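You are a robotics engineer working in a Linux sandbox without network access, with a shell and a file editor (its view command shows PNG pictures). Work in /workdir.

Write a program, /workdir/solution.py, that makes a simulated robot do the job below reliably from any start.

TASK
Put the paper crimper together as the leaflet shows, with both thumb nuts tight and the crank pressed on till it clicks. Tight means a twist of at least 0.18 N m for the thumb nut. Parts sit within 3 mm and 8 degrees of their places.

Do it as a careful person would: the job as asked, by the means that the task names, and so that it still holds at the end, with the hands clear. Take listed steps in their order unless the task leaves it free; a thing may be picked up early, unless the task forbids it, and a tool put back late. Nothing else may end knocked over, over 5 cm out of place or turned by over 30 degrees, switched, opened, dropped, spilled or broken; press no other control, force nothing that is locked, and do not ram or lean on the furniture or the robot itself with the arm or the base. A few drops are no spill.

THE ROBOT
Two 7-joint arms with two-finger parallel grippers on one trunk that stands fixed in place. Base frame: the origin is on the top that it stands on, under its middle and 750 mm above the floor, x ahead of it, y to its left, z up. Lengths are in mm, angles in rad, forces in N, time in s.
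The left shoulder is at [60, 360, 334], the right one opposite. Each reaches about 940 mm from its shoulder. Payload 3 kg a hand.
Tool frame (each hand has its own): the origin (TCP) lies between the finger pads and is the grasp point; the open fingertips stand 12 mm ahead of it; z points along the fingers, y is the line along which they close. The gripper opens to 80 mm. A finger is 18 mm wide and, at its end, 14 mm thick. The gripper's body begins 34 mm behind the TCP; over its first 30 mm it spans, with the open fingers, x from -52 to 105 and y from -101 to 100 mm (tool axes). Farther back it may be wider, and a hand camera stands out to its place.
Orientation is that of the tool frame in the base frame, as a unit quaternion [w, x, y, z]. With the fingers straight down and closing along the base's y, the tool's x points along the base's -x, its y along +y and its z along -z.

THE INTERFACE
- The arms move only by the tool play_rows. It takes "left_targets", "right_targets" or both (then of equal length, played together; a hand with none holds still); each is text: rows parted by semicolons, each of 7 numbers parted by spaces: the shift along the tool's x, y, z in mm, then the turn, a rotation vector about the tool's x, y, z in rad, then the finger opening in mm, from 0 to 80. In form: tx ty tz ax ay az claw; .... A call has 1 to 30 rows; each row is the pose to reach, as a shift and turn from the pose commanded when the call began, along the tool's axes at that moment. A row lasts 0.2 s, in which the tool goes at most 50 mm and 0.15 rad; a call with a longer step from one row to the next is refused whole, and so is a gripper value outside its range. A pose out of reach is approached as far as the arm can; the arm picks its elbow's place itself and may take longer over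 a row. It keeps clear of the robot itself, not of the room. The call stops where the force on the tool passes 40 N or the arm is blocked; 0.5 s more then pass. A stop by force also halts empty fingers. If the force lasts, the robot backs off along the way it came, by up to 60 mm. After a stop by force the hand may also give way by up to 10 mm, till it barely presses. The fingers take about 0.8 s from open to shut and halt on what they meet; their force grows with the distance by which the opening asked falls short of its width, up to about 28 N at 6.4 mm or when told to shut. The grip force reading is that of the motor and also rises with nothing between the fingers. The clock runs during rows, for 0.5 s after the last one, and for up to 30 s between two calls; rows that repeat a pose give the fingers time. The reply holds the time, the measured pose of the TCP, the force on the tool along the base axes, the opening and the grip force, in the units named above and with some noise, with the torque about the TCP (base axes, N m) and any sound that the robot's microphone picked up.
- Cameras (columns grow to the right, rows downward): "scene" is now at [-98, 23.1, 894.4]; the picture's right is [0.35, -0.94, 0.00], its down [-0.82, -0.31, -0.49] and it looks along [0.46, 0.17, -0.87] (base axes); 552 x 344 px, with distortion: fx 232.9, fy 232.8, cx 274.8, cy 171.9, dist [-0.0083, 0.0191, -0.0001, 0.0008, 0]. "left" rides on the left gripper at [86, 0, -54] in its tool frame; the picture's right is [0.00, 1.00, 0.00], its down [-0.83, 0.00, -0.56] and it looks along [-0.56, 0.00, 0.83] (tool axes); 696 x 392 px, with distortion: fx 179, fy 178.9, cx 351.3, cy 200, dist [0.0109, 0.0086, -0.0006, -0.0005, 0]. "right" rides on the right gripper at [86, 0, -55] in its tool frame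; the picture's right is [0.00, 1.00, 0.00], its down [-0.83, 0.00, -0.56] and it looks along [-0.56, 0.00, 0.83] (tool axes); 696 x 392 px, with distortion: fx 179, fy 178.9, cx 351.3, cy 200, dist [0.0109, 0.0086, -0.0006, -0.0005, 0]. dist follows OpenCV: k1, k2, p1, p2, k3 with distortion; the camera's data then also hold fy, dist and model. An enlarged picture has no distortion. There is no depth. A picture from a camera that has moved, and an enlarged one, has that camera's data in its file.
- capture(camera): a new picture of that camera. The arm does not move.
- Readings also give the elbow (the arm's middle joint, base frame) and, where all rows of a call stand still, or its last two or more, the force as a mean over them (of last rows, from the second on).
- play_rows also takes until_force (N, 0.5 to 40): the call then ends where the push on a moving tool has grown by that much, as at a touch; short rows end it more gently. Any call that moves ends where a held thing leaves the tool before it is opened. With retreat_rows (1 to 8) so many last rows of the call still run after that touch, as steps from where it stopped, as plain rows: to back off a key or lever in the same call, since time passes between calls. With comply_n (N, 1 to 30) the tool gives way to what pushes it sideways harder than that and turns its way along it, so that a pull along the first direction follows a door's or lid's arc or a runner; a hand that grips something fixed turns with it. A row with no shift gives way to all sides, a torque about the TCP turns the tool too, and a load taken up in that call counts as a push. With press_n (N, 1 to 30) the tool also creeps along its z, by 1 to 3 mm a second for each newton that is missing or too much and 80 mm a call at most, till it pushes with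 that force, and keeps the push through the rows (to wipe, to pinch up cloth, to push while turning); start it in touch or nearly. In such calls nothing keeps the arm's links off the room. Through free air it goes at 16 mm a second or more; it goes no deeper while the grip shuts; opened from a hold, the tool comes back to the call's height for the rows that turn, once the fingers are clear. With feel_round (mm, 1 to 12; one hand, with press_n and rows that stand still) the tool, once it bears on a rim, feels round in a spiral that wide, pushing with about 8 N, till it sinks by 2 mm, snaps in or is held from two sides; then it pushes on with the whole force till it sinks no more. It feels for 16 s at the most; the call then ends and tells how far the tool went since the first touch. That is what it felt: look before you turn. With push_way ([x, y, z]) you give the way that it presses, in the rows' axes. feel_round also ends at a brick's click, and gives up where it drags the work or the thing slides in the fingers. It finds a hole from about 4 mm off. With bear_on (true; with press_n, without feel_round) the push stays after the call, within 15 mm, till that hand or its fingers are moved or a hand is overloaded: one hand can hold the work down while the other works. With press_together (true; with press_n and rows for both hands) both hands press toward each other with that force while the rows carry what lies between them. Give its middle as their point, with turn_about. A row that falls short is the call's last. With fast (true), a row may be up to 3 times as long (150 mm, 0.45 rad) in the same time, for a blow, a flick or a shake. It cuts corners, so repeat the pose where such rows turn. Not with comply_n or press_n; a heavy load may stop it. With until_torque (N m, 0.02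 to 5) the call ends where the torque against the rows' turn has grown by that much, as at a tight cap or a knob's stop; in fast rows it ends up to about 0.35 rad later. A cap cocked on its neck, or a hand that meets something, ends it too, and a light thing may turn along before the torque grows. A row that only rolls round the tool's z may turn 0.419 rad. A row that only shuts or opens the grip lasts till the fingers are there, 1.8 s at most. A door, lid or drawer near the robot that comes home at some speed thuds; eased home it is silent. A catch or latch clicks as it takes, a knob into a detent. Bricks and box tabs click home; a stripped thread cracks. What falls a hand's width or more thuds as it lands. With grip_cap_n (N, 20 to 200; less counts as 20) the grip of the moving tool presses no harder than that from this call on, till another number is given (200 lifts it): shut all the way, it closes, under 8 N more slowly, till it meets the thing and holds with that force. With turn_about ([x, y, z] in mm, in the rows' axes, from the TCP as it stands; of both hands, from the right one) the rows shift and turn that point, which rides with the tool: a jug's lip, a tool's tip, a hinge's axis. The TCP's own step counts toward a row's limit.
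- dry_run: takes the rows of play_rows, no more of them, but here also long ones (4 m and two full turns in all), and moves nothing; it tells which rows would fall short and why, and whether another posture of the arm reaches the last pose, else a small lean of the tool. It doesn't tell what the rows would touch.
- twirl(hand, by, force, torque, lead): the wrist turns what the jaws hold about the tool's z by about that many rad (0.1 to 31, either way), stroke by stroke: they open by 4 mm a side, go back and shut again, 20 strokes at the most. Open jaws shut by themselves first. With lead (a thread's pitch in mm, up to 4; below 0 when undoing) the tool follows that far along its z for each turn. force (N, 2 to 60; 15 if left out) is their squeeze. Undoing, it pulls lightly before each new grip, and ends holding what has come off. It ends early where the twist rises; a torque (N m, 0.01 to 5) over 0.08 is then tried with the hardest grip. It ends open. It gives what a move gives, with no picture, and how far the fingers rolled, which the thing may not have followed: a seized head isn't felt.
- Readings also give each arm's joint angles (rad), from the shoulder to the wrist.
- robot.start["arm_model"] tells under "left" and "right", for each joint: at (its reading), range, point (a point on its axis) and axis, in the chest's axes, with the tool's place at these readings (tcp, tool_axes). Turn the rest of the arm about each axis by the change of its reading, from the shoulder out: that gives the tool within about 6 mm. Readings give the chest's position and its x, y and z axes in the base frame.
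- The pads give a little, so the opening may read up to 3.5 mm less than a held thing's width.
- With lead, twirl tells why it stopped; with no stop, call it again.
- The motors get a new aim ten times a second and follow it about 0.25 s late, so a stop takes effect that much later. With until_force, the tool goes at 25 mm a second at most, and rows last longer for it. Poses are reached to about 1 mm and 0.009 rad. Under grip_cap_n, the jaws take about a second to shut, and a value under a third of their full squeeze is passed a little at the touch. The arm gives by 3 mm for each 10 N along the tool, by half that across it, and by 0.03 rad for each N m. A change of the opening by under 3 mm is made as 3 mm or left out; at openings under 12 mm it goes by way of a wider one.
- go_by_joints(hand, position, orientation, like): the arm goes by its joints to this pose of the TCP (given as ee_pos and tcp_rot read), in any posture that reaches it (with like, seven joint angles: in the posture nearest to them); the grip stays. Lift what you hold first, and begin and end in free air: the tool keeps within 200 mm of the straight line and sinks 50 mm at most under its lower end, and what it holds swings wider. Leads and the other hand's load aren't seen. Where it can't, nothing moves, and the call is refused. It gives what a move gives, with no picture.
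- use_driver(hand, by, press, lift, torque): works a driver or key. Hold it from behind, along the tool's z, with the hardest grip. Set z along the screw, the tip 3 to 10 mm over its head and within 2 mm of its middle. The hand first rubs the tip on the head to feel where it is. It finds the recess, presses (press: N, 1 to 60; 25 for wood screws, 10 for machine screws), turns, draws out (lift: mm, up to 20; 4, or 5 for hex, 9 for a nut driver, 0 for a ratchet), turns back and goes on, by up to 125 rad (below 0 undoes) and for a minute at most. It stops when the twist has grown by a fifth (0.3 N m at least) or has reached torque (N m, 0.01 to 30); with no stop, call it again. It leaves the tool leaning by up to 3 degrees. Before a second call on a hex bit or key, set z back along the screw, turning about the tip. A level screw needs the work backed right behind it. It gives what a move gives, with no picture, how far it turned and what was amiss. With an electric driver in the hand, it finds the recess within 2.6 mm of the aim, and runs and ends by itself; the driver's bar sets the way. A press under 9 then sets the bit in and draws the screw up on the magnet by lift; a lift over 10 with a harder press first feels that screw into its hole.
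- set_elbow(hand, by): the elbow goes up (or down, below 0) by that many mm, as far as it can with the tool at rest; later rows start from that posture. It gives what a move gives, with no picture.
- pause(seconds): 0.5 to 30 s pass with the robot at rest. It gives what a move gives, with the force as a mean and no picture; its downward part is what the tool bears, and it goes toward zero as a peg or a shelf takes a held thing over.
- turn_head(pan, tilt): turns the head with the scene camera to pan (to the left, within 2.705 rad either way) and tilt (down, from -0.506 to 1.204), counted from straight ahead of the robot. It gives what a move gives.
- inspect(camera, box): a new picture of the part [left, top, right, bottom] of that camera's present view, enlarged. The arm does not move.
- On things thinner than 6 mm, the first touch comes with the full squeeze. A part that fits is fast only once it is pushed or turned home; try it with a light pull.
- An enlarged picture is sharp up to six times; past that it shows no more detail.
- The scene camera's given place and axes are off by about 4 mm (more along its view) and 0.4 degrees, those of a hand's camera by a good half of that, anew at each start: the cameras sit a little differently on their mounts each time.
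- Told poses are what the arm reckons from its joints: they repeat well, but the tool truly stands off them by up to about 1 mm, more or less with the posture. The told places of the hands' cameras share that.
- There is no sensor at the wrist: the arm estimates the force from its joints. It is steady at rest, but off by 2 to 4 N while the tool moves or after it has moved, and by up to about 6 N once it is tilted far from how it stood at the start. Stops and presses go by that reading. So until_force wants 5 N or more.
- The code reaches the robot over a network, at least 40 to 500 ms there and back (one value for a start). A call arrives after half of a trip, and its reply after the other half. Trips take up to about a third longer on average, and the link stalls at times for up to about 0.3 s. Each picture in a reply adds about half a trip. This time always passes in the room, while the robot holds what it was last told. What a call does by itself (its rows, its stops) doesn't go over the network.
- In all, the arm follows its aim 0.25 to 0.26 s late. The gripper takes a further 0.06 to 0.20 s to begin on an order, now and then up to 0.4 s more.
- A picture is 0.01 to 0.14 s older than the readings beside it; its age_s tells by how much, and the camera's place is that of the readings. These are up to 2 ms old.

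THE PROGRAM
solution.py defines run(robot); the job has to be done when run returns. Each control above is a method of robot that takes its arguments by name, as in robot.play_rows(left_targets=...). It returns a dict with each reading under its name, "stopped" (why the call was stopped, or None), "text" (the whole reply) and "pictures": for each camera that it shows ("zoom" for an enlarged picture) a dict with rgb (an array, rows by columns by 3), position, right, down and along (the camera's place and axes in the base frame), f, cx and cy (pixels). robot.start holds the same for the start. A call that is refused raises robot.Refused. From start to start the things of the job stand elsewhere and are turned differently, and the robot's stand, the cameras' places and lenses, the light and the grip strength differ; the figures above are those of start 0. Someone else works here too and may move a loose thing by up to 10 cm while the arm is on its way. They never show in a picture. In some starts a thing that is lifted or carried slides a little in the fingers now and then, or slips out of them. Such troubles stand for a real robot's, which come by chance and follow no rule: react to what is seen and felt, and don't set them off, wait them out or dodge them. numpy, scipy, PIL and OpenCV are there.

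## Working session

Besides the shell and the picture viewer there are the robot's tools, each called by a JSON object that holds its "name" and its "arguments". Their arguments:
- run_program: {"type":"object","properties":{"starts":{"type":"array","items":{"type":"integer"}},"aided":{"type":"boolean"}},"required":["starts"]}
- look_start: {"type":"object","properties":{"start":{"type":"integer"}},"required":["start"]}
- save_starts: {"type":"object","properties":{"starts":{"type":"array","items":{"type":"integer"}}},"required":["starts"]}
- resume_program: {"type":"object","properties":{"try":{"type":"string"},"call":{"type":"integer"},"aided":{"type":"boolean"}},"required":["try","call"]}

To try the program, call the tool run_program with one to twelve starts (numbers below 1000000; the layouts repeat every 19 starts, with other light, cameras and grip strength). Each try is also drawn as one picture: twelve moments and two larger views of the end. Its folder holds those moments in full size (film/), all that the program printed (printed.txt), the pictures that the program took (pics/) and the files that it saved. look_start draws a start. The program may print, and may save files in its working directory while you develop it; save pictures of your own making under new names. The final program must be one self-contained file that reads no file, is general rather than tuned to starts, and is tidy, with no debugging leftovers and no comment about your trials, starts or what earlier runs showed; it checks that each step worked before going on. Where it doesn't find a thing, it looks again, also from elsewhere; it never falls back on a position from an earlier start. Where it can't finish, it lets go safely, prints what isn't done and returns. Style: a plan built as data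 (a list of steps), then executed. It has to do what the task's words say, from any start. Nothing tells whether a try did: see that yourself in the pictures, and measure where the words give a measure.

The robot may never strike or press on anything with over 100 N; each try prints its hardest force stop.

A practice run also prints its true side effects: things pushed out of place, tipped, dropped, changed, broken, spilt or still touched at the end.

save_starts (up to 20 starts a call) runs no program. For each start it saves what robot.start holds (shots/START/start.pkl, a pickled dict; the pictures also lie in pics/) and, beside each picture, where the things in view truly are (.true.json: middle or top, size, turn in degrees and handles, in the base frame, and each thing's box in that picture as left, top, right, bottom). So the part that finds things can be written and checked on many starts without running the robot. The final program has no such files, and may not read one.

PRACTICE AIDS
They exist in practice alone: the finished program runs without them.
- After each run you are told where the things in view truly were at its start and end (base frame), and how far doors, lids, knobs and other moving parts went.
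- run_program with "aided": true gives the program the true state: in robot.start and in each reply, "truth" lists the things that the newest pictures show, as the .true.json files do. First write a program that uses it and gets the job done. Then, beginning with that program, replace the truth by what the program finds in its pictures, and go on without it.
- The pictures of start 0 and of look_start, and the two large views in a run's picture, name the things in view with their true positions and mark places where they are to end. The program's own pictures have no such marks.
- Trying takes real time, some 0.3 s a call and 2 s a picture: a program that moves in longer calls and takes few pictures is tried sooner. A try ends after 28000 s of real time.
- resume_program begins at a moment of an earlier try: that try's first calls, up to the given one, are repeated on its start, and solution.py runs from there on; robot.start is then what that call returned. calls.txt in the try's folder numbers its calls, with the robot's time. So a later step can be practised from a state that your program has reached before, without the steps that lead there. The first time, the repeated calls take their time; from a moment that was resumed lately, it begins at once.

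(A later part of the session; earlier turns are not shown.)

```bash
cd /workdir && cat src/60_plan*
```

```text
# ---------------------------------------------------------------- choosing ways for the arms

Way = namedtuple('Way', 'cost index goal posture')
NO_WAY = Way(np.inf, None, None, None)
FLOOR_GAP = 1.0
FLIPPED_WRIST = 8.0     # the cost of a posture that is hard to get into
INNER_REACH = 340       # nearer to its shoulder, an arm has to twist itself to reach the table


def balls(points, radius):
    return np.c_[points, np.broadcast_to(radius, len(points))]


def limb_balls(chain, postures):
    """Balls that fill the arm from the elbow to the hand, for each posture."""
    tools, joints, _ = chain.forward(postures)
    elbow, wrist = joints[:, 3], joints[:, 4]
    stem = [tools[:, :3, 3] - back * tools[:, :3, 2] for back in (140, 190, 240)]
    centres = [elbow + (wrist - elbow) * share for share in (0, 0.25, 0.5, 0.75, 1)] + stem
    radii = np.tile([70, 62, 58, 55, 62, 50, 50, 50], (len(postures), 1))
    return np.dstack([np.stack(centres, 1), radii])


def thing_balls(thing):
    if thing.kind in SLABS:
        return balls(thing.skin[thing.shape.skin[:, 2] > SLABS[thing.kind][2] + 1], 0)
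    if thing.kind != 'leaflet':
        return balls(thing.skin, 0)
    # What stands behind the leaflet's line is not surveyed, so that line is kept as a wall.
    wall = [(x, 56, z) for x in span(-620, 620, 22) for z in span(0, 200, 22) if abs(x) > 210]
    return np.vstack([balls(thing.skin, 3), balls(carry(upright(thing.pose), wall), 10)])


def ball_gap(shape, T, every, most=20.0):
    """The least distance from a shape's boxes and rods to any of the balls."""
    near = every[norm(every[:, :3] - carry(T, shape.middle), axis=1) - every[:, 3]
                 < shape.radius + most]
    local, gap = carry(inv(T), near[:, :3]), most
    beyond = [np.maximum(box[0::2] - local, local - box[1::2]) for box in shape.boxes]
    beyond += [np.c_[norm(local[:, :2] - (x, y), axis=1) - radius,
                     np.maximum(foot - local[:, 2], local[:, 2] - top)]
               for x, y, radius, foot, top in shape.rods]
    for out in beyond:
        distance = norm(np.maximum(out, 0), axis=1) + np.minimum(out.max(1), 0) - near[:, 3]
        gap = distance.min(initial=gap)
    return gap


class Room:
    """What an arm has to keep clear of: the things, the robot's columns and the parked arm."""

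    def __init__(self, arm, other, things, shunned):
        self.arm, self.things, self.shunned = arm, things, shunned
        foot = other.chain.points[0] * [1, 1, 0]
        heights = span(0, 620, 25)
        column = balls(foot + np.outer(heights, UP), np.interp(heights, (200, 350), (100, 114)))
        self.own_column = column[heights < 334] * [1, -1, 1, 1]
        self.balls = np.vstack([balls(np.outer(span(0, 850, 30), UP), 65), column,
                                limb_balls(other.chain, PARKED[None])[0] + [0, 0, 0, 30],
                                *map(thing_balls, things)])
        self.leaflets = [balls(thing.skin, 3) for thing in things if thing.kind == 'leaflet']

    def floor_gap(self, points):
        low = points[points[:, 2] < points[:, 2].min() + PLATE_TOP]
        return (low[:, 2] - floor_height(self.things, low, grow=1.5)).min()

    def bulk_gap(self, shape, T):
        """The least distance from a shape to anything but the floor."""
        return ball_gap(shape, T, np.vstack([self.balls, self.own_column]))

    def hand_gap(self, T, opening):
        hand = hand_shape(round(opening))
        if self.floor_gap(carry(T, hand.skin)) < FLOOR_GAP - 0.1:
            return -1.0
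        return self.bulk_gap(hand, T)

    def crowding(self, points):
        """By how many mm things stand too near each point to leave room for a hand."""
        every = np.vstack([self.balls, self.own_column])
        every = every[every[:, 2] - every[:, 3] < 150]
        wanted = every[:, 3] + np.where(every[:, 2] + every[:, 3] > 50, 110, 60)
        return (wanted - cdist(points[:, :2], every[:, :2])).max(1)

    def fits(self, shape, T):
        """Whether a thing could lie there, if only just."""
        return self.bulk_gap(shape, T) > -1 and self.floor_gap(carry(T, shape.skin)) > -4

    def load_gap(self, T):
        if not self.arm.load:
            return 20.0
        shape, place = self.arm.load.shape, T @ self.arm.hold
        return min(self.bulk_gap(shape, place), self.floor_gap(carry(place, shape.skin)))

    def limb_gap(self, posture):
        limb = limb_balls(self.arm.chain, posture[None])[0]
        gaps = cdist(limb[:, :3], self.balls[:, :3]) - limb[:, 3:] - self.balls[:, 3]
        return min(gaps.min(), (limb[:, 2] - limb[:, 3]).min())

    def arm_gap(self, T, posture, opening):
        return min(self.hand_gap(T, opening), self.load_gap(T), self.limb_gap(posture))

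    def is_clear(self, postures, opening, need):
        """Whether the arm keeps that clearance while its joints turn from posture to posture.

        The leaflet tips over easily, so a long swing has to give it a wider berth.
        """
        steps = np.vstack([np.linspace(a, b, int(np.abs(b - a).max() / 0.08) + 2)
                           for a, b in zip(postures, postures[1:])])
        tools, hand = self.arm.chain.forward(steps)[0], hand_shape(round(opening))
        extra = np.clip(cdist(tools[:, :3, 3], tools[[0, -1], :3, 3]).min(1) / 5 - 15, 0, 55)
        return (all(ball_gap(hand, T, leaflet, berth) >= berth
                    for T, berth in zip(tools, need + extra) for leaflet in self.leaflets)
                and all(self.arm_gap(T, q, opening) >= need for T, q in zip(tools, steps)))

    def route(self, start, end, opening):
        """The postures to pass on the shortest clear route from one to another, or None."""
        chain, between = self.arm.chain, np.linspace(start, end, 6)
        lifted = chain.forward(between)[0]
        at_ends = min(self.arm_gap(T, q, opening) for T, q in zip(lifted[::5], between[::5]))
        lifted[:, :3, 3] = np.clip(lifted[:, :3, 3] + 60 * UP, [250, -330, 220], [300, 330, 420])
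        ups = chain.solve(lifted, between, 14)[0].clip(chain.low + 0.1, chain.high - 0.1)
        stops = np.array([(up, folded(q[0], q[6])) for q, up in zip(between, ups)])
        early, late = np.vstack(stops[:3]), np.vstack(stops[3:])
        detours = [[], *([q] for q in (*early, *late)), *product(early, late)]
        routes = sorted(([start, *vias, end] for vias in detours), key=lambda route:
                        np.abs(np.diff(route, axis=0)).max(1).sum() + 0.4 * len(route))
        for need, route in product((min(15, at_ends - 1), min(5, at_ends - 3)), routes):
            if self.is_clear(route, opening, need):
                return [q for a, b in zip(route, route[1:]) for q in chain.stages(a, b)][:-1]
        return None

    def postures(self, paths, seeds):
        """For each path and seed: the postures along it and their room to the joints' ends."""
        chain, count = self.arm.chain, len(seeds)
        q, postures, rooms = np.tile(seeds, (len(paths), 1)), [], []
        for goals in np.repeat(paths, count, 0).swapaxes(0, 1):
            q, room = chain.solve(goals, q, 14 if postures else 36)
            postures.append(q)
            rooms.append(room)
        return (np.stack(postures, 1).reshape(len(paths), count, -1, 7),
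                np.min(rooms, 0).reshape(len(paths), count))

    def best(self, paths, opening, costs=0.0, seeds=None):
        """The easiest of the paths. Each lists tool poses, from the innermost to its entry."""
        paths = np.array(paths)
        gaps = np.array([self.path_gap(path, opening) for path in paths])
        costs = costs + 0.25 * np.maximum(8 - gaps, 0) + [self.shuns(path[-1]) for path in paths]
        kept = np.flatnonzero(gaps > 0.7)
        if not len(kept):
            return NO_WAY
        if seeds is None:
            out = paths[kept[0], 0, :3, 3] - self.arm.chain.points[0]
            swing = np.arctan2(out[1], out[0]) * self.arm.chain.axes[0, 2]
            seeds = [[swing, 0, 0, 2.2, twisted, 1, roll]
                     for twisted in (0, -1.5, 1.5) for roll in (-2.6, -0.8, 1)]
        postures, rooms = self.postures(paths[kept], seeds)
        entry = postures[:, :, -1]
        costs = (costs[kept, None] + 2.5 * np.maximum(1 - rooms, 0)
                 + np.abs(entry) @ [0, 0, 0.2, 0, 0.1, 0, 0] + FLIPPED_WRIST * (entry[..., 5] < 0)
                 + 0.04 * np.abs(entry - self.arm.posture).max(2))
        costs[rooms < 0.15] = np.inf
        best = NO_WAY
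        for at in zip(*np.unravel_index(costs.argsort(None), costs.shape)):
            if costs[at] >= best.cost:
                break
            gap = min(map(self.limb_gap, postures[at]))
            cost = costs[at] + 0.05 * max(25 - gap, 0)
            if gap > 3 and cost < best.cost:
                best = Way(cost, kept[at[0]], paths[kept[at[0]], -1], entry[at])
        return best

    def path_gap(self, path, opening):
        gap = self.load_gap(path[-1])
        for T in path:
            gap = gap if gap <= 0 else min(gap, self.hand_gap(T, opening))
        return gap

    def shuns(self, goal):
        """How much a goal is like one that the arm has failed to reach."""
        misses = [inv(T) @ goal for side, T in self.shunned if side == self.arm.side]
        return sum(5 if norm(untwist(miss)[3:]) < 0.35 else 1.5 for miss in misses
                   if norm(carry(miss, [0, 0, -200]) + [0, 0, 200]) < 35)

    def over_floor(self, T, opening, most):
        """The tool pose, raised a little if its fingers would touch the floor."""
        lack = FLOOR_GAP - self.floor_gap(carry(T, hand_shape(round(opening)).skin))
        return shift(z=np.clip(lack, 0, most)) @ T


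# ---------------------------------------------------------------- how the parts are held and seated

Grip = namedtuple('Grip', 'tool width cost cant spare', defaults=(0, 3.5))
Grip.__doc__ = """The tool's pose in the part's frame, and the part's width between the fingers.

With a `cant` the hand comes leaning toward one finger, and the part rights itself between the pads.
The grip still holds when the floor keeps the fingers `spare` mm higher.
"""
Part = namedtuple('Part', 'turns spins grips tilts contact guided seat home phase')
Part.__doc__ = """How a kind of part is handled; the heights are those of its foot over the table.

`turns` leave it looking the same, and it may go on turned by any of `spins`. It can be put down on
the table at any of the `tilts`. Coming down on the base, it may first touch at `contact`, can be
let go from `guided` on, and is at rest at `seat`; it counts as placed under `home`. Its x axis
then points `phase` degrees from the base's.
"""


def spins(step):
    return [turn('z', angle) for angle in np.arange(0, 359, step)]


def either_way_up(turns, height):
    return turns + [shift(z=height) @ turn('x', 180) @ T for T in turns]


def grip(point, width, pitch=0, depth=0.0, azimuth=0.0, cant=0, cost=0.0):
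    """The tool aims at a point of the part, and its TCP stops `depth` short of it."""
    return Grip(downward(point, azimuth, pitch) @ shift(z=-depth), width,
                cost + (abs(pitch) / 25) ** 0.5 + abs(cant) / 10, cant)


def floor_depth(slant, radius):
    """How short the TCP must stop of a lying cylinder's axis for the fingers to clear the floor."""
    slant = np.radians(slant)
    return max(PAD_TIP + PAD_HALF * np.tan(slant) - (radius - FLOOR_GAP - 0.3) / np.cos(slant), 0)


def side_grip(point, radius, pitch, azimuth=0.0, cost=0.0):
    """Across a cylinder that lies on its side."""
    return grip(point, 2 * radius, pitch, floor_depth(90 - abs(pitch), radius), azimuth, cost=cost)


def flat_grips(point, width, radius, ups, closings):
    """On two flat faces of a part that lies with one of `ups` up: good for moving it elsewhere."""
    return [Grip(pose(point) @ up @ downward((0, 0, 0), closing, slant)
                 @ shift(z=-floor_depth(abs(slant), radius)),
                 width, cost=1.5 + abs(slant) / 40, spare=7.5)
            for up, closing, slant in product(ups, closings, (0, 25, -15))]


def crank_grips(pitch, azimuth):
    """On the knob and on the hub of a crank that lies flat; one finger just clears its arm."""
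    slant = np.radians(90 - abs(pitch))
    beyond = PAD_TIP - floor_depth(90 - abs(pitch), 8)
    knob = 28 + beyond * np.sin(slant) + PAD_HALF * np.cos(slant)
    hub = 15.9 - 5.3 * np.tan(slant) - PAD_HALF / np.cos(slant)
    return [side_grip((KNOB_X, 0, knob), 8, pitch, azimuth),
            side_grip((0, 0, hub), 9, pitch, azimuth, cost=0.3)]


def upside_down_grip(height, width, slant):
    """With the pads' lowest corners on a part that lies on its head, to turn it onto its rim."""
    tool = downward((0, 0, height - FLOOR_GAP), 0, 180 + slant)
    return Grip(tool @ shift(x=np.sign(slant) * PAD_HALF, z=-PAD_TIP), width, 3 if slant else 5)


SIDE_PITCHES = (65, 78, 90, -45, -60, -75)
ON_TEETH, BETWEEN_TEETH = 90, 90 + TOOTH / 2
FLAT = [turn('x', 90), turn('x', -90)]
ROLLER_GRIPS = ([grip((0, 0, 33), 46, p, min(1 + abs(p) / 5, 6), BETWEEN_TEETH, cant)
                 for p in (0, 18, -18, 27, -27, -36) for cant in (0, 10, -10)]
                + [grip((0, 0, 27), 48, p, 6, ON_TEETH, cost=0.3)
                   for p in (-33, -40, -60, -110, 60, 68, 90, 125, 150)]
                + flat_grips((0, -19, 18), 36, 24, FLAT[:1], (0,)))
SLEEVE_GRIPS = ([grip((0, 0, 33 - abs(p) / 8), 18, p) for p in (0, 25, -25)]
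                + [side_grip((0, 0, 27), 9, p) for p in SIDE_PITCHES]
                + flat_grips((0, 0, 19.5), 39, 9, [turn('y', 90)], [90]))
BRIDGE_GRIPS = [grip((x, 0, 4), 28, p, 10.5, cant=cant, cost=x / 30)
                for x, p, cant in product((0, 43), (0, 15, -15), (0, 10, -10))]
NUT_GRIPS = ([grip((0, 0, 9.5), 27, p, 7.5)
              for p in (0, 18, -18, 28, -28, 40, -35, 52, *SIDE_PITCHES, 105, 120, -90, -105)]
             + [upside_down_grip(14, 27, slant) for slant in (-28, 0, 52)])
CRANK_GRIPS = ([grip((0, 0, 24), 18, azimuth=a) for a in (0, 180)]
               + [grip((KNOB_X, 0, 42), 16, p, azimuth=a, cost=1.5)
                  for p in (0, 30, -30) for a in (0, 180)]
               + [held_by for p in SIDE_PITCHES for a in (90, -90) for held_by in crank_grips(p, a)]
               + flat_grips((0, 0, 13), 26, 9, FLAT, (0, 180))
               + flat_grips((KNOB_X, 0, 33.2), 29.5, 8, FLAT, (0, 180))
               + flat_grips((16.5, 0, 22), 51, 8, FLAT, (90, -90)))

ROLLER = Part(spins(TOOTH), spins(TOOTH), ROLLER_GRIPS, (0, 90, -90), 35, 27, 16.1, 18.3, 0)
PARTS = {
    'idler roller': ROLLER,
    'drive roller': ROLLER._replace(contact=52.1, phase=TOOTH / 2),
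    'sleeve': Part(either_way_up(spins(15), 39), spins(15), SLEEVE_GRIPS, (0,),
                   75, 60, 15.5, 17.7, 0),
    'bridge': Part(either_way_up(spins(180), 8), spins(180), BRIDGE_GRIPS, (0,),
                   79.3, 60, 54.5, 56.5, 0),
    'thumb nut': Part(spins(15), spins(15), NUT_GRIPS, (0, 98, -98), 75, 72, 70.7, 72.5, 0),
    'crank': Part(spins(360), spins(TOOTH), CRANK_GRIPS, (), 79.3, 75.5, 65.3, 77, TOOTH / 2),
}
FINGER_PLAY = 7
CARRY_HEIGHT = 100


def from_above(tool):
    """Whether the fingers point downward and close about level."""
    return tool[2, 2] < -0.5 and abs(tool[2, 1]) < 0.3


def way_to_pick(room, thing, held_by):
    """The way to take a thing with a grip, the tool's pose at the grasp, and the thing's."""
    opening = held_by.width + FINGER_PLAY
    places = [thing.pose @ T for T in PARTS[thing.kind].turns]
    places = [T for T in places if from_above(T @ held_by.tool)]
    grasps = [room.over_floor(T @ held_by.tool @ turn('x', held_by.cant), opening, held_by.spare)
              for T in places]
    paths = [[T, shift(z=35) @ T, shift(z=CARRY_HEIGHT) @ T, T @ shift(z=-35), T @ shift(z=-95)]
             for T in grasps]
    raised = [(G - T @ held_by.tool)[2, 3] for G, T in zip(grasps, places)]
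    way = room.best(paths, opening, 0.15 * np.array(raised)) if paths else NO_WAY
    return (way, None, None) if way is NO_WAY else (way, grasps[way.index], places[way.index])


def way_to_seat(room, kind, hold, width, seats):
    """The way to lower a held part onto one of its seats, and the part's pose when it is let go."""
    part, opening, tool = PARTS[kind], width + FINGER_PLAY, inv(hold)
    most, best = part.guided - part.seat, (NO_WAY, None)
    for least in span(0, most, 15) if most > 15 else [0]:
        if best[0].cost < 0.04 * least + 0.5:
            break
        drops = [next((drop for drop in span(least, most, 3)
                       if room.hand_gap(shift(z=drop) @ seat @ tool, opening) > 1.5), most)
                 for seat in seats]
        releases = [shift(z=drop) @ seat for drop, seat in zip(drops, seats)]
        paths = [[T @ tool, T @ tool @ shift(z=-25),
                  *(shift(z=share * (CARRY_HEIGHT - T[2, 3])) @ T @ tool for share in (0.5, 1))]
                 for T in releases]
        way = room.best(paths, opening, 0.04 * np.array(drops))
        if way.cost < best[0].cost:
            best = way, releases[way.index]
    return best


def resting_places(room, thing, attitudes):
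    """Poses of a thing on the freest level spots, for each attitude turned every way."""
    shape, rests, used = thing.shape, [], []
    spots = np.array([(x, y, 0) for x in span(170, 350, 15) for y in span(-260, 260, 15)])
    spots[:, 2] = floor_height(room.things, spots)
    in_reach = norm((spots - room.arm.chain.points[0])[:, :2], axis=1) > INNER_REACH
    spots = spots[in_reach & (spots[:, 2] < PLATE_TOP)]
    for spot in spots[room.crowding(spots).argsort()]:
        if len(used) == 4 or any(norm(spot - other) < 60 for other in used):
            continue
        count = len(rests)
        for R in (spin @ pose(rotation=T[:3, :3]) for T in attitudes for spin in spins(45)):
            foot = np.r_[carry(R, shape.middle)[:2], carry(R, shape.skin)[:, 2].min() - 0.5]
            T = pose(spot - foot) @ R
            floors = [floor_height(room.things, carry(T, shape.skin), grow) for grow in (-8, 8)]
            if np.ptp(floors) == 0 and room.bulk_gap(shape, T) > 5:
                rests.append(T)
        if len(rests) > count:
            used.append(spot)
    return rests


def shoves(room, thing):
    """Paths on which the shut fingers push a thing along, each with the poses that it passes."""
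    tip = [*thing.middle[:2], (thing.skin[:, 2].min() + thing.middle[2]) / 2 + 3]
    for bearing, yaw, pitch in product(range(0, 360, 30), range(0, 360, 45), (0, -25, 25, 35, 45)):
        along = carry(turn('z', bearing), [1, 0, 0])
        at = room.over_floor(downward(tip, bearing + yaw, pitch) @ shift(z=-PAD_TIP), 0, 10)
        starts = (pose(-back * along) @ at for back in span(22, 62, 5))
        start = next((T for T in starts if room.hand_gap(T, 0) > 1.5), None)
        for length in (20, 50) if start is not None else ():
            stroke = [pose(share * (length + 4) * along) @ start for share in (1, 0.5, 0)]
            yield (stroke + [shift(z=35) @ start, shift(z=CARRY_HEIGHT) @ start],
                   [pose(way * along) @ thing.pose for way in span(10, length, 10)])


def way_to_look(room, point, rolls, height=100):
    """The way to hover over a point with room for the rolls, in degrees, of the hand."""
    pitches = np.repeat([0, 20, -20], 12)
    hovers = [downward(point, 30 * k, pitch) @ shift(z=-height) for k, pitch in enumerate(pitches)]
    paths = [[T @ turn('z', roll) for roll in (*rolls[::-1], 0)] for T in hovers]
    return room.best(paths, 70, np.abs(pitches) / 20)
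```

```bash
cd /workdir && cat dev/fake.py dev/tr.sh dev/calls.sh; cat dev/t59.py; ls runs/046_start68 | head -50
```

```text
exec(open('dev/env.py').read())
FOUND=pickle.load(open('dev/found.pkl','rb')); D=pickle.load(open('dev/survey.pkl','rb'))
TN={'base':'crimper base','leaflet':'crimper leaflet','bridge':'bridge plate','sleeve':'spacer sleeve'}
class Fake:
    class Refused(Exception): pass
    def __init__(s,n): s.start=pickle.load(open(f'shots/{n}/start.pkl','rb'))
def setq(job,side,q): job.link.readings[side+'_joint angles']=list(q)
def make(n):
    job=Job(Fake(n))
    for k,T,r in FOUND[n]:
        th=Thing(k,T)
        if k=='base': job.base=th; continue
        if k in PARTS:
            t=min([t for t in D[n]['truth'] if t['name']==TN.get(k,k)],key=lambda t:norm(th.middle[:2]-t['centre'][:2]))
            if t['tilt']<2 or k=='bridge':
                th.pose=pose([*t['centre'][:2],t['foot_top_z'][0]])@turn('z',heading(T))
            else:
                z=T[:3,2].copy(); az=np.degrees(np.arctan2(z[1],z[0])); R=turn('z',az)@turn('y',t['tilt'])
                if k not in('sleeve','thumb nut'): R=R@turn('z',heading(inv(R)@T))
                th.pose=pose(t['centre']-carry(R,th.shape.middle))@R
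                p=th.skin; th.pose=shift(z=-(p[:,2]-floor_height([Thing(a,b) for a,b,_ in FOUND[n]],p)).min())@th.pose
        job.loose.append(th)
    setq(job,'left',PARKED); setq(job,'right',folded(-.6))
    return job
def fromstate(run,k):
    st=pickle.load(open('runs/%s/state_%02d.pkl'%(run,k),'rb'))
    F=Fake.__new__(Fake); F.start=st['start']; job=Job(F)
    def th(d):
        t=Thing(d[0],d[1]); t.rivals,t.seat=d[2:4]; return t
    job.base=th(st['base']); job.loose=[th(d) for d in st['loose']]; job.mounted=[th(d) for d in st['mounted']]
    setq(job,'left',PARKED); setq(job,'right',folded(-.6))
    return job
#!/bin/sh
# tr.sh run [from-step] : digest without the calls
awk -v s="${2:-0}" '/^STEP/{on=($2>=s)} on' /workdir/runs/$1/trace.txt | grep -E '^(STEP| SETBACK| CHAOS| MOUNT| TIP| GRASP| HOLD| LOCATE|END|   REFUSED|Traceback|  File|[A-Za-z]*Error)|stopped|Stopped|out of reach' | cut -c1-${3:-230}
#!/bin/sh
# calls.sh run step : the calls of one step, shortened
awk -v s="$2" '/^STEP/{on=($2==s)} on' /workdir/runs/$1/trace.txt | sed -E 's/(left_ta|right_t)=//; s/ rows \.\./r /; s/like=\[[^]]*\] positio=\[[^]]*\]//; s/-> [lr] //; s/ +/ /g; s/ play//; s/ mid \[[^]]*\]//; s/-0 /0 /g' | cut -c1-${3:-200}
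exec(open('dev/fake.py').read())
st=pickle.load(open('runs/044_start103/state_12.pkl','rb'))
d=pickle.load(open('runs/044_start103/o051_crank.pkl','rb'))
st['loose']=[(t[0],d['before'],*t[2:]) if t[0]=='crank' else t for t in st['loose']]
st['n']=449
for s in st['arms']: print(s,st['arms'][s][0],st['arms'][s][3])
st['arms']['left']=(*st['arms']['left'][:3],0)
pickle.dump(st,open('dev/state_crank.pkl','wb'))
# the first choice of grip in every layout
for n in range(19):
    job=make(n); th=next(t for t in job.loose if t.kind=='crank')
    job.loose=[t for t in job.loose if t.kind not in PARTS or t is th]
    for k,x,z in (('idler roller',-PIN_X,16.1),('drive roller',PIN_X,16.1),('sleeve',-POST_X,15.5),('sleeve',POST_X,15.5),('bridge',0,54.5),('thumb nut',-POST_X,62.5),('thumb nut',POST_X,62.5)):
        t=Thing(k,job.base.pose@shift(x,0,z)); t.seat=shift(x,0,z); t.placed=True; job.mounted.append(t)
    out=[]
    for hub in (17.7,15.9):
        src=open('src/60_plan.py').read().replace('hub = 15.9','hub = %s'%hub); exec(src[src.index('def crank_grips'):src.index('FINGER_PLAY = 7')])
        g=job.choose_grasp(th,PIN_X); out.append(g and (g.arm.side,[i for i,h in enumerate(PARTS['crank'].grips) if h is g.grip][0],round(float(g.cost),1),bool(g.direct)))
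    print(n,'%.0f'%lean(th.pose),out,flush=True)
calls.txt
film
film.png
o001_survey.jpg
o001_survey.pkl
o002_mount.jpg
o002_mount.pkl
o003_mount.jpg
o003_mount.pkl
o004_idler_roller.jpg
o004_idler_roller.pkl
o005_bridge.jpg
o005_bridge.pkl
o006_drive_roller.jpg
o006_drive_roller.pkl
o007_base.jpg
o007_base.pkl
o008_held.jpg
o008_held.pkl
o009_base.jpg
o009_base.pkl
o010_idler_roller.jpg
o010_idler_roller.pkl
o011_drive_roller.jpg
o011_drive_roller.pkl
o012_bridge.jpg
o012_bridge.pkl
o013_survey.jpg
o013_survey.pkl
o014_drive_roller.jpg
o014_drive_roller.pkl
o015_survey.jpg
o015_survey.pkl
o016_drive_roller.jpg
o016_drive_roller.pkl
o017_survey.jpg
o017_survey.pkl
o018_survey.jpg
o018_survey.pkl
o019_survey.jpg
o019_survey.pkl
o020_base.jpg
o020_base.pkl
o021_drive_roller.jpg
o021_drive_roller.pkl
o022_survey.jpg
o022_survey.pkl
o023_survey.jpg
o023_survey.pkl
o024_survey.jpg
```

```bash
cd /workdir && sh dev/tr.sh 046_start68 3 220 | head -70; cat dev/trace.py | head -120
```

```text
STEP 3 idler roller on the white pin call 39 t 64.2
 GRASP idler roller ('right', 'grip', [0], 'w', 46, 'cant', 0, 'cost 0.1', 'direct', True, '[248.48 319.99  39.97]', '[-0.   -0.02 -1.  ]') 0.2s
 LOCATE o004_idler_roller True [249.08 319.81   6.13] lean 0.0 yaw -7.9 moved [0.66 0.37 0.16] sup 0.55 mid [249.1 319.8  30.2] TRUE [248.0, 319.0, 30.0] yaw 95.0 tilt 0  0.4s
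 LOCATE o005_bridge True [311.45 295.18  18.67] lean 0.0 yaw 89.9 moved [ 0.79 -0.82  0.82] sup 0.54 mid [311.5 295.2  22.7] TRUE [310.0, 295.0, 22.0] yaw -90.0 tilt 0  0.4s
 LOCATE o006_drive_roller True [213.7  247.1    5.94] lean 0.0 yaw 12.8 moved [ 0.2  -0.94  0.04] sup 0.51 mid [213.7 247.1  37.5] TRUE [213.0, 247.0, 38.0] yaw -90.0 tilt 0  10.5s
 GRASP idler roller ('right', 'grip', [0], 'w', 46, 'cant', 0, 'cost 0.1', 'direct', True, '[249.08 319.81  40.13]', '[-0.  0. -1.]') 0.2s
 LOCATE o007_base True [267.26 104.35   0.04] lean 0.0 yaw -93.2 moved [-0.4  -0.21  0.04] sup 0.79 mid [267.3 104.4  37.8] TRUE [267.0, 104.0, 38.0] yaw -93.0 tilt 0  0.1s
 HOLD o008_held shift [-0.73 -1.01 -1.34] turn [-0.17  0.2  -0.55] sup 0.80 [269.06 127.27 101.07] lean 0.4 yaw 35.2 mid [269.  127.4 125.2] TRUE [268.0, 127.0, 124.0] yaw 35.0 tilt 0
 LOCATE o009_base True [267.38 104.36   0.12] lean 0.0 yaw -93.2 moved [0.12 0.01 0.12] sup 0.77 mid [267.4 104.4  37.9] TRUE [267.0, 104.0, 38.0] yaw -93.0 tilt 0  0.1s
 LOCATE o010_idler_roller True [268.52 125.77  16.75] lean 0.0 yaw 34.7 moved [-0.06  0.14  0.53] sup 0.67 mid [268.5 125.8  40.9] TRUE [268.0, 125.0, 41.0] yaw 35.0 tilt 0 onbase [-21.44  -0.07  16.63] lean 0.0 yaw 127.
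STEP 4 drive roller on the pink pin call 71 t 119.1
 GRASP drive roller ('right', 'grip', [0], 'w', 46, 'cant', 0, 'cost 0.1', 'direct', True, '[213.7  247.1   39.94]', '[-0.  0. -1.]') 0.2s
 LOCATE o011_drive_roller True [213.97 247.79   5.85] lean 0.0 yaw 12.7 moved [ 0.27  0.69 -0.09] sup 0.72 mid [214.  247.8  37.4] TRUE [213.0, 247.0, 38.0] yaw -90.0 tilt 0  0.1s
 LOCATE o012_bridge True [311.49 294.76  18.53] lean 0.0 yaw 89.8 moved [ 0.04 -0.42 -0.14] sup 0.59 mid [311.5 294.8  22.5] TRUE [310.0, 295.0, 22.0] yaw -90.0 tilt 0  0.1s
 GRASP drive roller ('right', 'grip', [0], 'w', 46, 'cant', 0, 'cost 0.1', 'direct', True, '[213.97 247.79  39.85]', '[-0. -0. -1.]') 0.2s
 CHAOS slip drive roller [211.87 249.42  83.68] lean 2.3 yaw 64.1
 SETBACK the drive roller is no longer in the hand
 GRASP drive roller None 0.0s
 LOCATE o014_drive_roller False [204.77 244.29  44.6 ] lean 122.8 yaw -111.9 moved [0. 0. 0.] sup 0.17 mid [205.3 270.9  27.5] TRUE [200.0, 264.0, 45.0] yaw -96.0 tilt 34  12.1s
 SETBACK the drive roller is not where it was seen
 GRASP drive roller ('right', 'grip', [26], 'w', 48, 'cant', 0, 'cost 11.1', 'direct', False, '[205.1  264.26  35.27]', '[ 0.02  0.46 -0.89]') 0.1s
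 LOCATE o016_drive_roller False [204.74 244.24  44.42] lean 122.4 yaw -111.5 moved [0. 0. 0.] sup 0.17 mid [205.3 270.9  27.5] TRUE [200.0, 264.0, 45.0] yaw -96.0 tilt 34  11.7s
 SETBACK the drive roller is not where it was seen
 LOCATE o020_base True [267.75 104.8   -0.11] lean 0.0 yaw -93.3 moved [ 0.17  0.17 -0.11] sup 0.71 mid [267.8 104.8  37.7] TRUE [267.0, 104.0, 38.0] yaw -93.0 tilt 0  0.1s
 LOCATE o021_drive_roller False [266.54  83.54  15.99] lean 0.0 yaw 151.7 moved [0. 0. 0.] sup 0.18 mid [266.5  83.5  47.6] TRUE [200.0, 264.0, 45.0] yaw -96.0 tilt 34 onbase [21.3  0.  16.1] lean 0.0 yaw -115.0 12.2s
 SETBACK no drive roller is to be seen
 LOCATE o025_base True [267.79 104.52   0.03] lean 0.0 yaw -93.2 moved [ 0.2  -0.11  0.03] sup 0.68 mid [267.8 104.5  37.8] TRUE [267.0, 104.0, 38.0] yaw -93.0 tilt 0  0.1s
 LOCATE o026_drive_roller False [266.62  83.26  16.13] lean 0.0 yaw 151.8 moved [0. 0. 0.] sup 0.18 mid [266.6  83.3  47.7] TRUE [200.0, 264.0, 45.0] yaw -96.0 tilt 34 onbase [21.3 -0.  16.1] lean 0.0 yaw -115.0 13.0s
 SETBACK no drive roller is to be seen
 LOCATE o030_base True [267.82 104.3   -0.01] lean 0.0 yaw -93.2 moved [ 0.24 -0.33 -0.01] sup 0.70 mid [267.8 104.3  37.8] TRUE [267.0, 104.0, 38.0] yaw -93.0 tilt 0  0.2s
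 LOCATE o031_drive_roller False [266.63  83.04  16.09] lean 0.0 yaw 151.8 moved [0. 0. 0.] sup 0.18 mid [266.6  83.   47.7] TRUE [200.0, 264.0, 45.0] yaw -96.0 tilt 34 onbase [21.3  0.  16.1] lean 0.0 yaw -115.0 13.6s
 SETBACK no drive roller is to be seen
 LOCATE o035_base True [267.89 104.23   0.01] lean 0.0 yaw -93.1 moved [ 0.3  -0.4   0.01] sup 0.69 mid [267.9 104.2  37.8] TRUE [267.0, 104.0, 38.0] yaw -93.0 tilt 0  0.1s
 LOCATE o036_drive_roller False [266.72  82.97  16.11] lean 0.0 yaw 151.8 moved [0. 0. 0.] sup 0.18 mid [266.7  83.   47.7] TRUE [200.0, 264.0, 45.0] yaw -96.0 tilt 34 onbase [21.3  0.  16.1] lean 0.0 yaw -115.0 12.1s
 SETBACK no drive roller is to be seen
 LOCATE o040_base True [267.69 104.49   0.05] lean 0.0 yaw -93.3 moved [ 0.11 -0.14  0.05] sup 0.67 mid [267.7 104.5  37.8] TRUE [267.0, 104.0, 38.0] yaw -93.0 tilt 0  0.1s
 LOCATE o041_drive_roller False [266.48  83.23  16.15] lean 0.0 yaw 151.7 moved [0. 0. 0.] sup 0.16 mid [266.5  83.2  47.7] TRUE [200.0, 264.0, 45.0] yaw -96.0 tilt 34 onbase [21.3 -0.  16.1] lean 0.0 yaw -115.0 14.1s
 SETBACK no drive roller is to be seen
END 310 560.2


# ======== development trace ========
import pickle, time, traceback
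np.set_printoptions(precision=2, suppress=True, linewidth=220)
RESUME = None
STOP_AFTER = None
_T = dict(n=0, pic=0, clock=0, truth=[], log=open('trace.txt', 'w'), views=[])
def _log(*a): print(*a, file=_T['log'], flush=True)
def _show(T): return '%s lean %.1f yaw %.1f' % (T[:3, 3], lean(T), heading(T))
_TN = {'base': 'crimper base', 'leaflet': 'crimper leaflet', 'bridge': 'bridge plate', 'sleeve': 'spacer sleeve'}
def _true(th):
    c = [t for t in _T['truth'] if t['name'] == _TN.get(th.kind, th.kind)]
    if not c: return ''
    t = min(c, key=lambda t: norm(th.middle - t['centre']))
    return 'mid %s TRUE %s yaw %s tilt %s' % (th.middle.round(1), t['centre'], t.get('yaw'), t.get('tilt'))
_call = Link.call
def _traced(self, control, **kw):
    args = {k: (('%d rows ..' % (v.count(';') + 1)) + ' '.join('%g' % round(float(x), 2) for x in v.split(';')[-1].split()) if isinstance(v, str) and k.endswith('targets') else np.round(v, 2).tolist() if isinstance(v, list) else v) for k, v in kw.items() if k not in ('orientation', 'box')}
    try: r = _call(self, control, **kw)
    except Setback as e:
        _log('   refused' if control == 'go_by_joints' else '   REFUSED', control, args, str(e)[:200]); _T['n'] += 0; raise
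    _T['n'] += 1
    if r.get('truth'): _T['truth'] = r['truth']
    if control == 'inspect': _T['last'] = r['pictures']['zoom']; return r
    side = kw.get('hand') or ('left' if 'left_targets' in kw else 'right' if 'right_targets' in kw else _T.get('side', 'left')); _T['side'] = side
    notes = [x[:260] for x in r['text'].split('\n') if not x.startswith(('left_', 'right_', 'chest', 'clock', 'head', 'left joints', 'right joints', 'stops so far'))]
    if 'left_ee_pos' in r:
        _T['clock'] = r['clock']
        _log('   %d t%.0f %s' % (_T['n'], r['clock'], control[:4]), ' '.join('%s=%s' % (k[:7], v) for k, v in args.items() if k != 'hand'), '->', side[0], r[side + '_ee_pos'], 'F', r[side + '_ft_force'], 'Tz', r[side + '_torque'][2], 'w', r[side + '_width'], notes or '')
    else: _log('   %d %s' % (_T['n'], control), [n[:200] for n in notes] if control == 'dry_run' and 'short' in r['text'] else '')
    return r
Link.call = _traced
def _save(name, views, items, around=()):
    _T['pic'] += 1; ims = []
    for v in views:
        img = v.rgb.copy()
        for (shape, T), col in zip(items, [(0, 255, 0), (0, 255, 255), (255, 0, 255), (255, 255, 0)] * 9):
            for u in v.seen(shape, T, around)[1]: cv2.circle(img, tuple(int(round(x * 16)) for x in u), 12, col, -1, cv2.LINE_AA, 4)
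        ims.append(cv2.resize(img, views[0].rgb.shape[1::-1]))
    img = np.hstack(ims) if len(ims) < 4 else np.vstack([np.hstack(ims[:3]), np.hstack(ims[3:6])])
    f = 'o%03d_%s' % (_T['pic'], name.replace(' ', '_')); cv2.imwrite(f + '.jpg', img[:, :, ::-1], [1, 85])
    return f
def _keep(f, views, **more):
    pickle.dump(dict(views=[dict(png=cv2.imencode('.jpg', v.rgb, [1, 97])[1], pose=v.pose, told=v.told, f=v.f, centre=v.centre, screens=[(next((k for k, s in SHAPES.items() if s is sh), None) or -2 * sh.boxes[1][3], T) for sh, T in v.screens]) for v in views], **more), open(f + '.pkl', 'wb'))
_locate = locate
def locate(views, thing, things):
    before = thing.pose; rivals = thing.rivals; t0 = time.process_time(); ok = _locate(views, thing, things); around = thing.neighbours(things)
    f = _save(thing.kind, views, [tuple(thing)], around); _keep(f, views, kind=thing.kind, before=before, rivals=rivals, after=thing.pose, around=[(t.kind, t.pose) for t in around], mounted=[(t.kind, t.seat) for t in _T['job'].mounted])
    b = _T['job'].base
    _log(' LOCATE', f, ok, _show(thing.pose), 'moved', (thing.pose - before)[:3, 3], 'sup %.2f' % support(views, *thing, around), _true(thing), 'onbase %s' % _show(inv(b.pose) @ thing.pose) if b and thing.kind != 'base' and norm(thing.middle - b.middle) < 110 and thing.pose[2, 3] > 14 else '', '%.1fs' % (time.process_time() - t0))
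    return ok
_hold = Job.measure_hold
def _mh(self, arm):
    H = arm.hold; look = arm.look; got = []
    arm.look = lambda *a: got.append(look(*a)) or got[-1]
    try: _hold(self, arm)
    finally:
        del arm.look
        if got:
            f = _save('held', got, [tuple(arm.load)]); _keep(f, got, kind=arm.load.kind, before=arm.tool @ H, after=arm.load.pose, tool=arm.tool)
            m = arm.load.shape.middle
            _log(' HOLD', f, 'shift', carry(arm.hold, m) - carry(H, m), 'turn', np.degrees(untwist(arm.hold @ inv(H))[3:]), 'sup %.2f' % support(got, *arm.load), _show(arm.load.pose), _true(arm.load))
Job.measure_hold = _mh
_fm = fit_mount
def fit_mount(views, T, pad_view, pads):
    e, T = _fm(views, T, pad_view, pads)
    f = _save('mount', views, [(SHAPES['base'], T)]); _keep(f, views + [pad_view])
    _log(' MOUNT', f, untwist(e)[:3], np.degrees(untwist(e)[3:]), _show(T), 'sup %.2f pads %.2f' % (support(views, BASE_CIRCLES, T), support([pad_view], *pads)))
    return e, T
_still = Job.still_there
def _st(self, arm, thing):
    look = arm.look; got = []
    arm.look = lambda *a: got.append(look(*a)) or got[-1]
    try: ok = _still(self, arm, thing)
    finally: del arm.look
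    around = thing.neighbours(self.things); T = fit(got, *thing, [4, 4, 0.1, 0.1, 0.1, 1], around); ray = thing.middle - got[0].pose[:3, 3]
    _log(' STILL', bool(ok), '' if ok else _save('still', got, [tuple(thing)], around), thing.kind, (T - thing.pose)[:3, 3], 'across %.1f sup %.2f' % (norm(np.cross((T - thing.pose)[:3, 3], ray)) / norm(ray), support(got, thing.shape, T, around)))
    return ok
Job.still_there = _st
_tip = Job.tip_offset
def _to(self, views, x, top):
    o = _tip(self, views, x, top); _log(' TIP', o); return o
Job.tip_offset = _to
_stock = Job.take_stock
def _ts(self, views, former, *m):
    _stock(self, views, former, *m); f = _save('survey', views, [tuple(t) for t in self.things]); _keep(f, views)
    _log(' STOCK', f, 'missing', self.missing())
    for t in self.things: _log('     ', t.kind, _show(t.pose), _true(t))
Job.take_stock = _ts
_choose = Job.choose_grasp
def _cg(self, thing, x):
    t0 = time.process_time(); g = _choose(self, thing, x)
    _log(' GRASP', thing.kind, g and (g.arm.side, 'grip', [i for i, h in enumerate(PARTS[thing.kind].grips) if h is g.grip], 'w', g.grip.width, 'cant', g.grip.cant, 'cost %.1f' % g.cost, 'direct', bool(g.direct), str(g.tool[:3, 3]), str(g.tool[:3, 2])), '%.1fs' % (time.process_time() - t0))
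    return g
Job.choose_grasp = _cg
def _state(job):
    th = lambda t: (t.kind, t.pose, t.rivals, t.seat, t.placed)
    return dict(start=_T['start'], n=_T['n'], base=job.base and th(job.base), loose=[th(t) for t in job.loose], mounted=[th(t) for t in job.mounted], scene=job.scene.offset,
                arms={s: (a.camera.offset, a.camera.mount_error, a.aim, a.opening) for s, a in job.arms.items()})
class _Shell:
    def __init__(s, robot, start): s._r, s.start = robot, start
    def __getattr__(s, k): return getattr(s._r, k)
_persist = Job.persist
def _p(self, name, action, arguments):
    k = [p[0] for p in PLAN].index(name)
    if k < _T.get('first', 0): return True
    _log('STEP', k, name, 'call', _T['n'], 't', _T['clock']); pickle.dump(dict(_state(self), step=k), open('state_%02d.pkl' % k, 'wb'))
    if k in _T.setdefault('shoves', list(_rng.choice(np.arange(2, 15), BASE_CHAOS, replace=False))):
        d = carry(turn('z', _rng.uniform(0, 360)), [_rng.uniform(25, 70), 0, 0]); a = _rng.uniform(-20, 20)
        self.place_base(pose(d) @ self.base.pose @ turn('z', a)); _log(' CHAOS base belief', d, a)
    ok = _persist(self, name, action, arguments)
    if STOP_AFTER == k: raise SystemExit
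    return ok
Job.persist = _p
MAX_SURVEYS = 22
_sv = Job.survey
def _survey(self):
    _T['surveys'] = _T.get('surveys', 0) + 1
    if _T['surveys'] > MAX_SURVEYS: raise SystemExit
```

View /workdir/runs/046_start68/o014_drive_roller.jpg

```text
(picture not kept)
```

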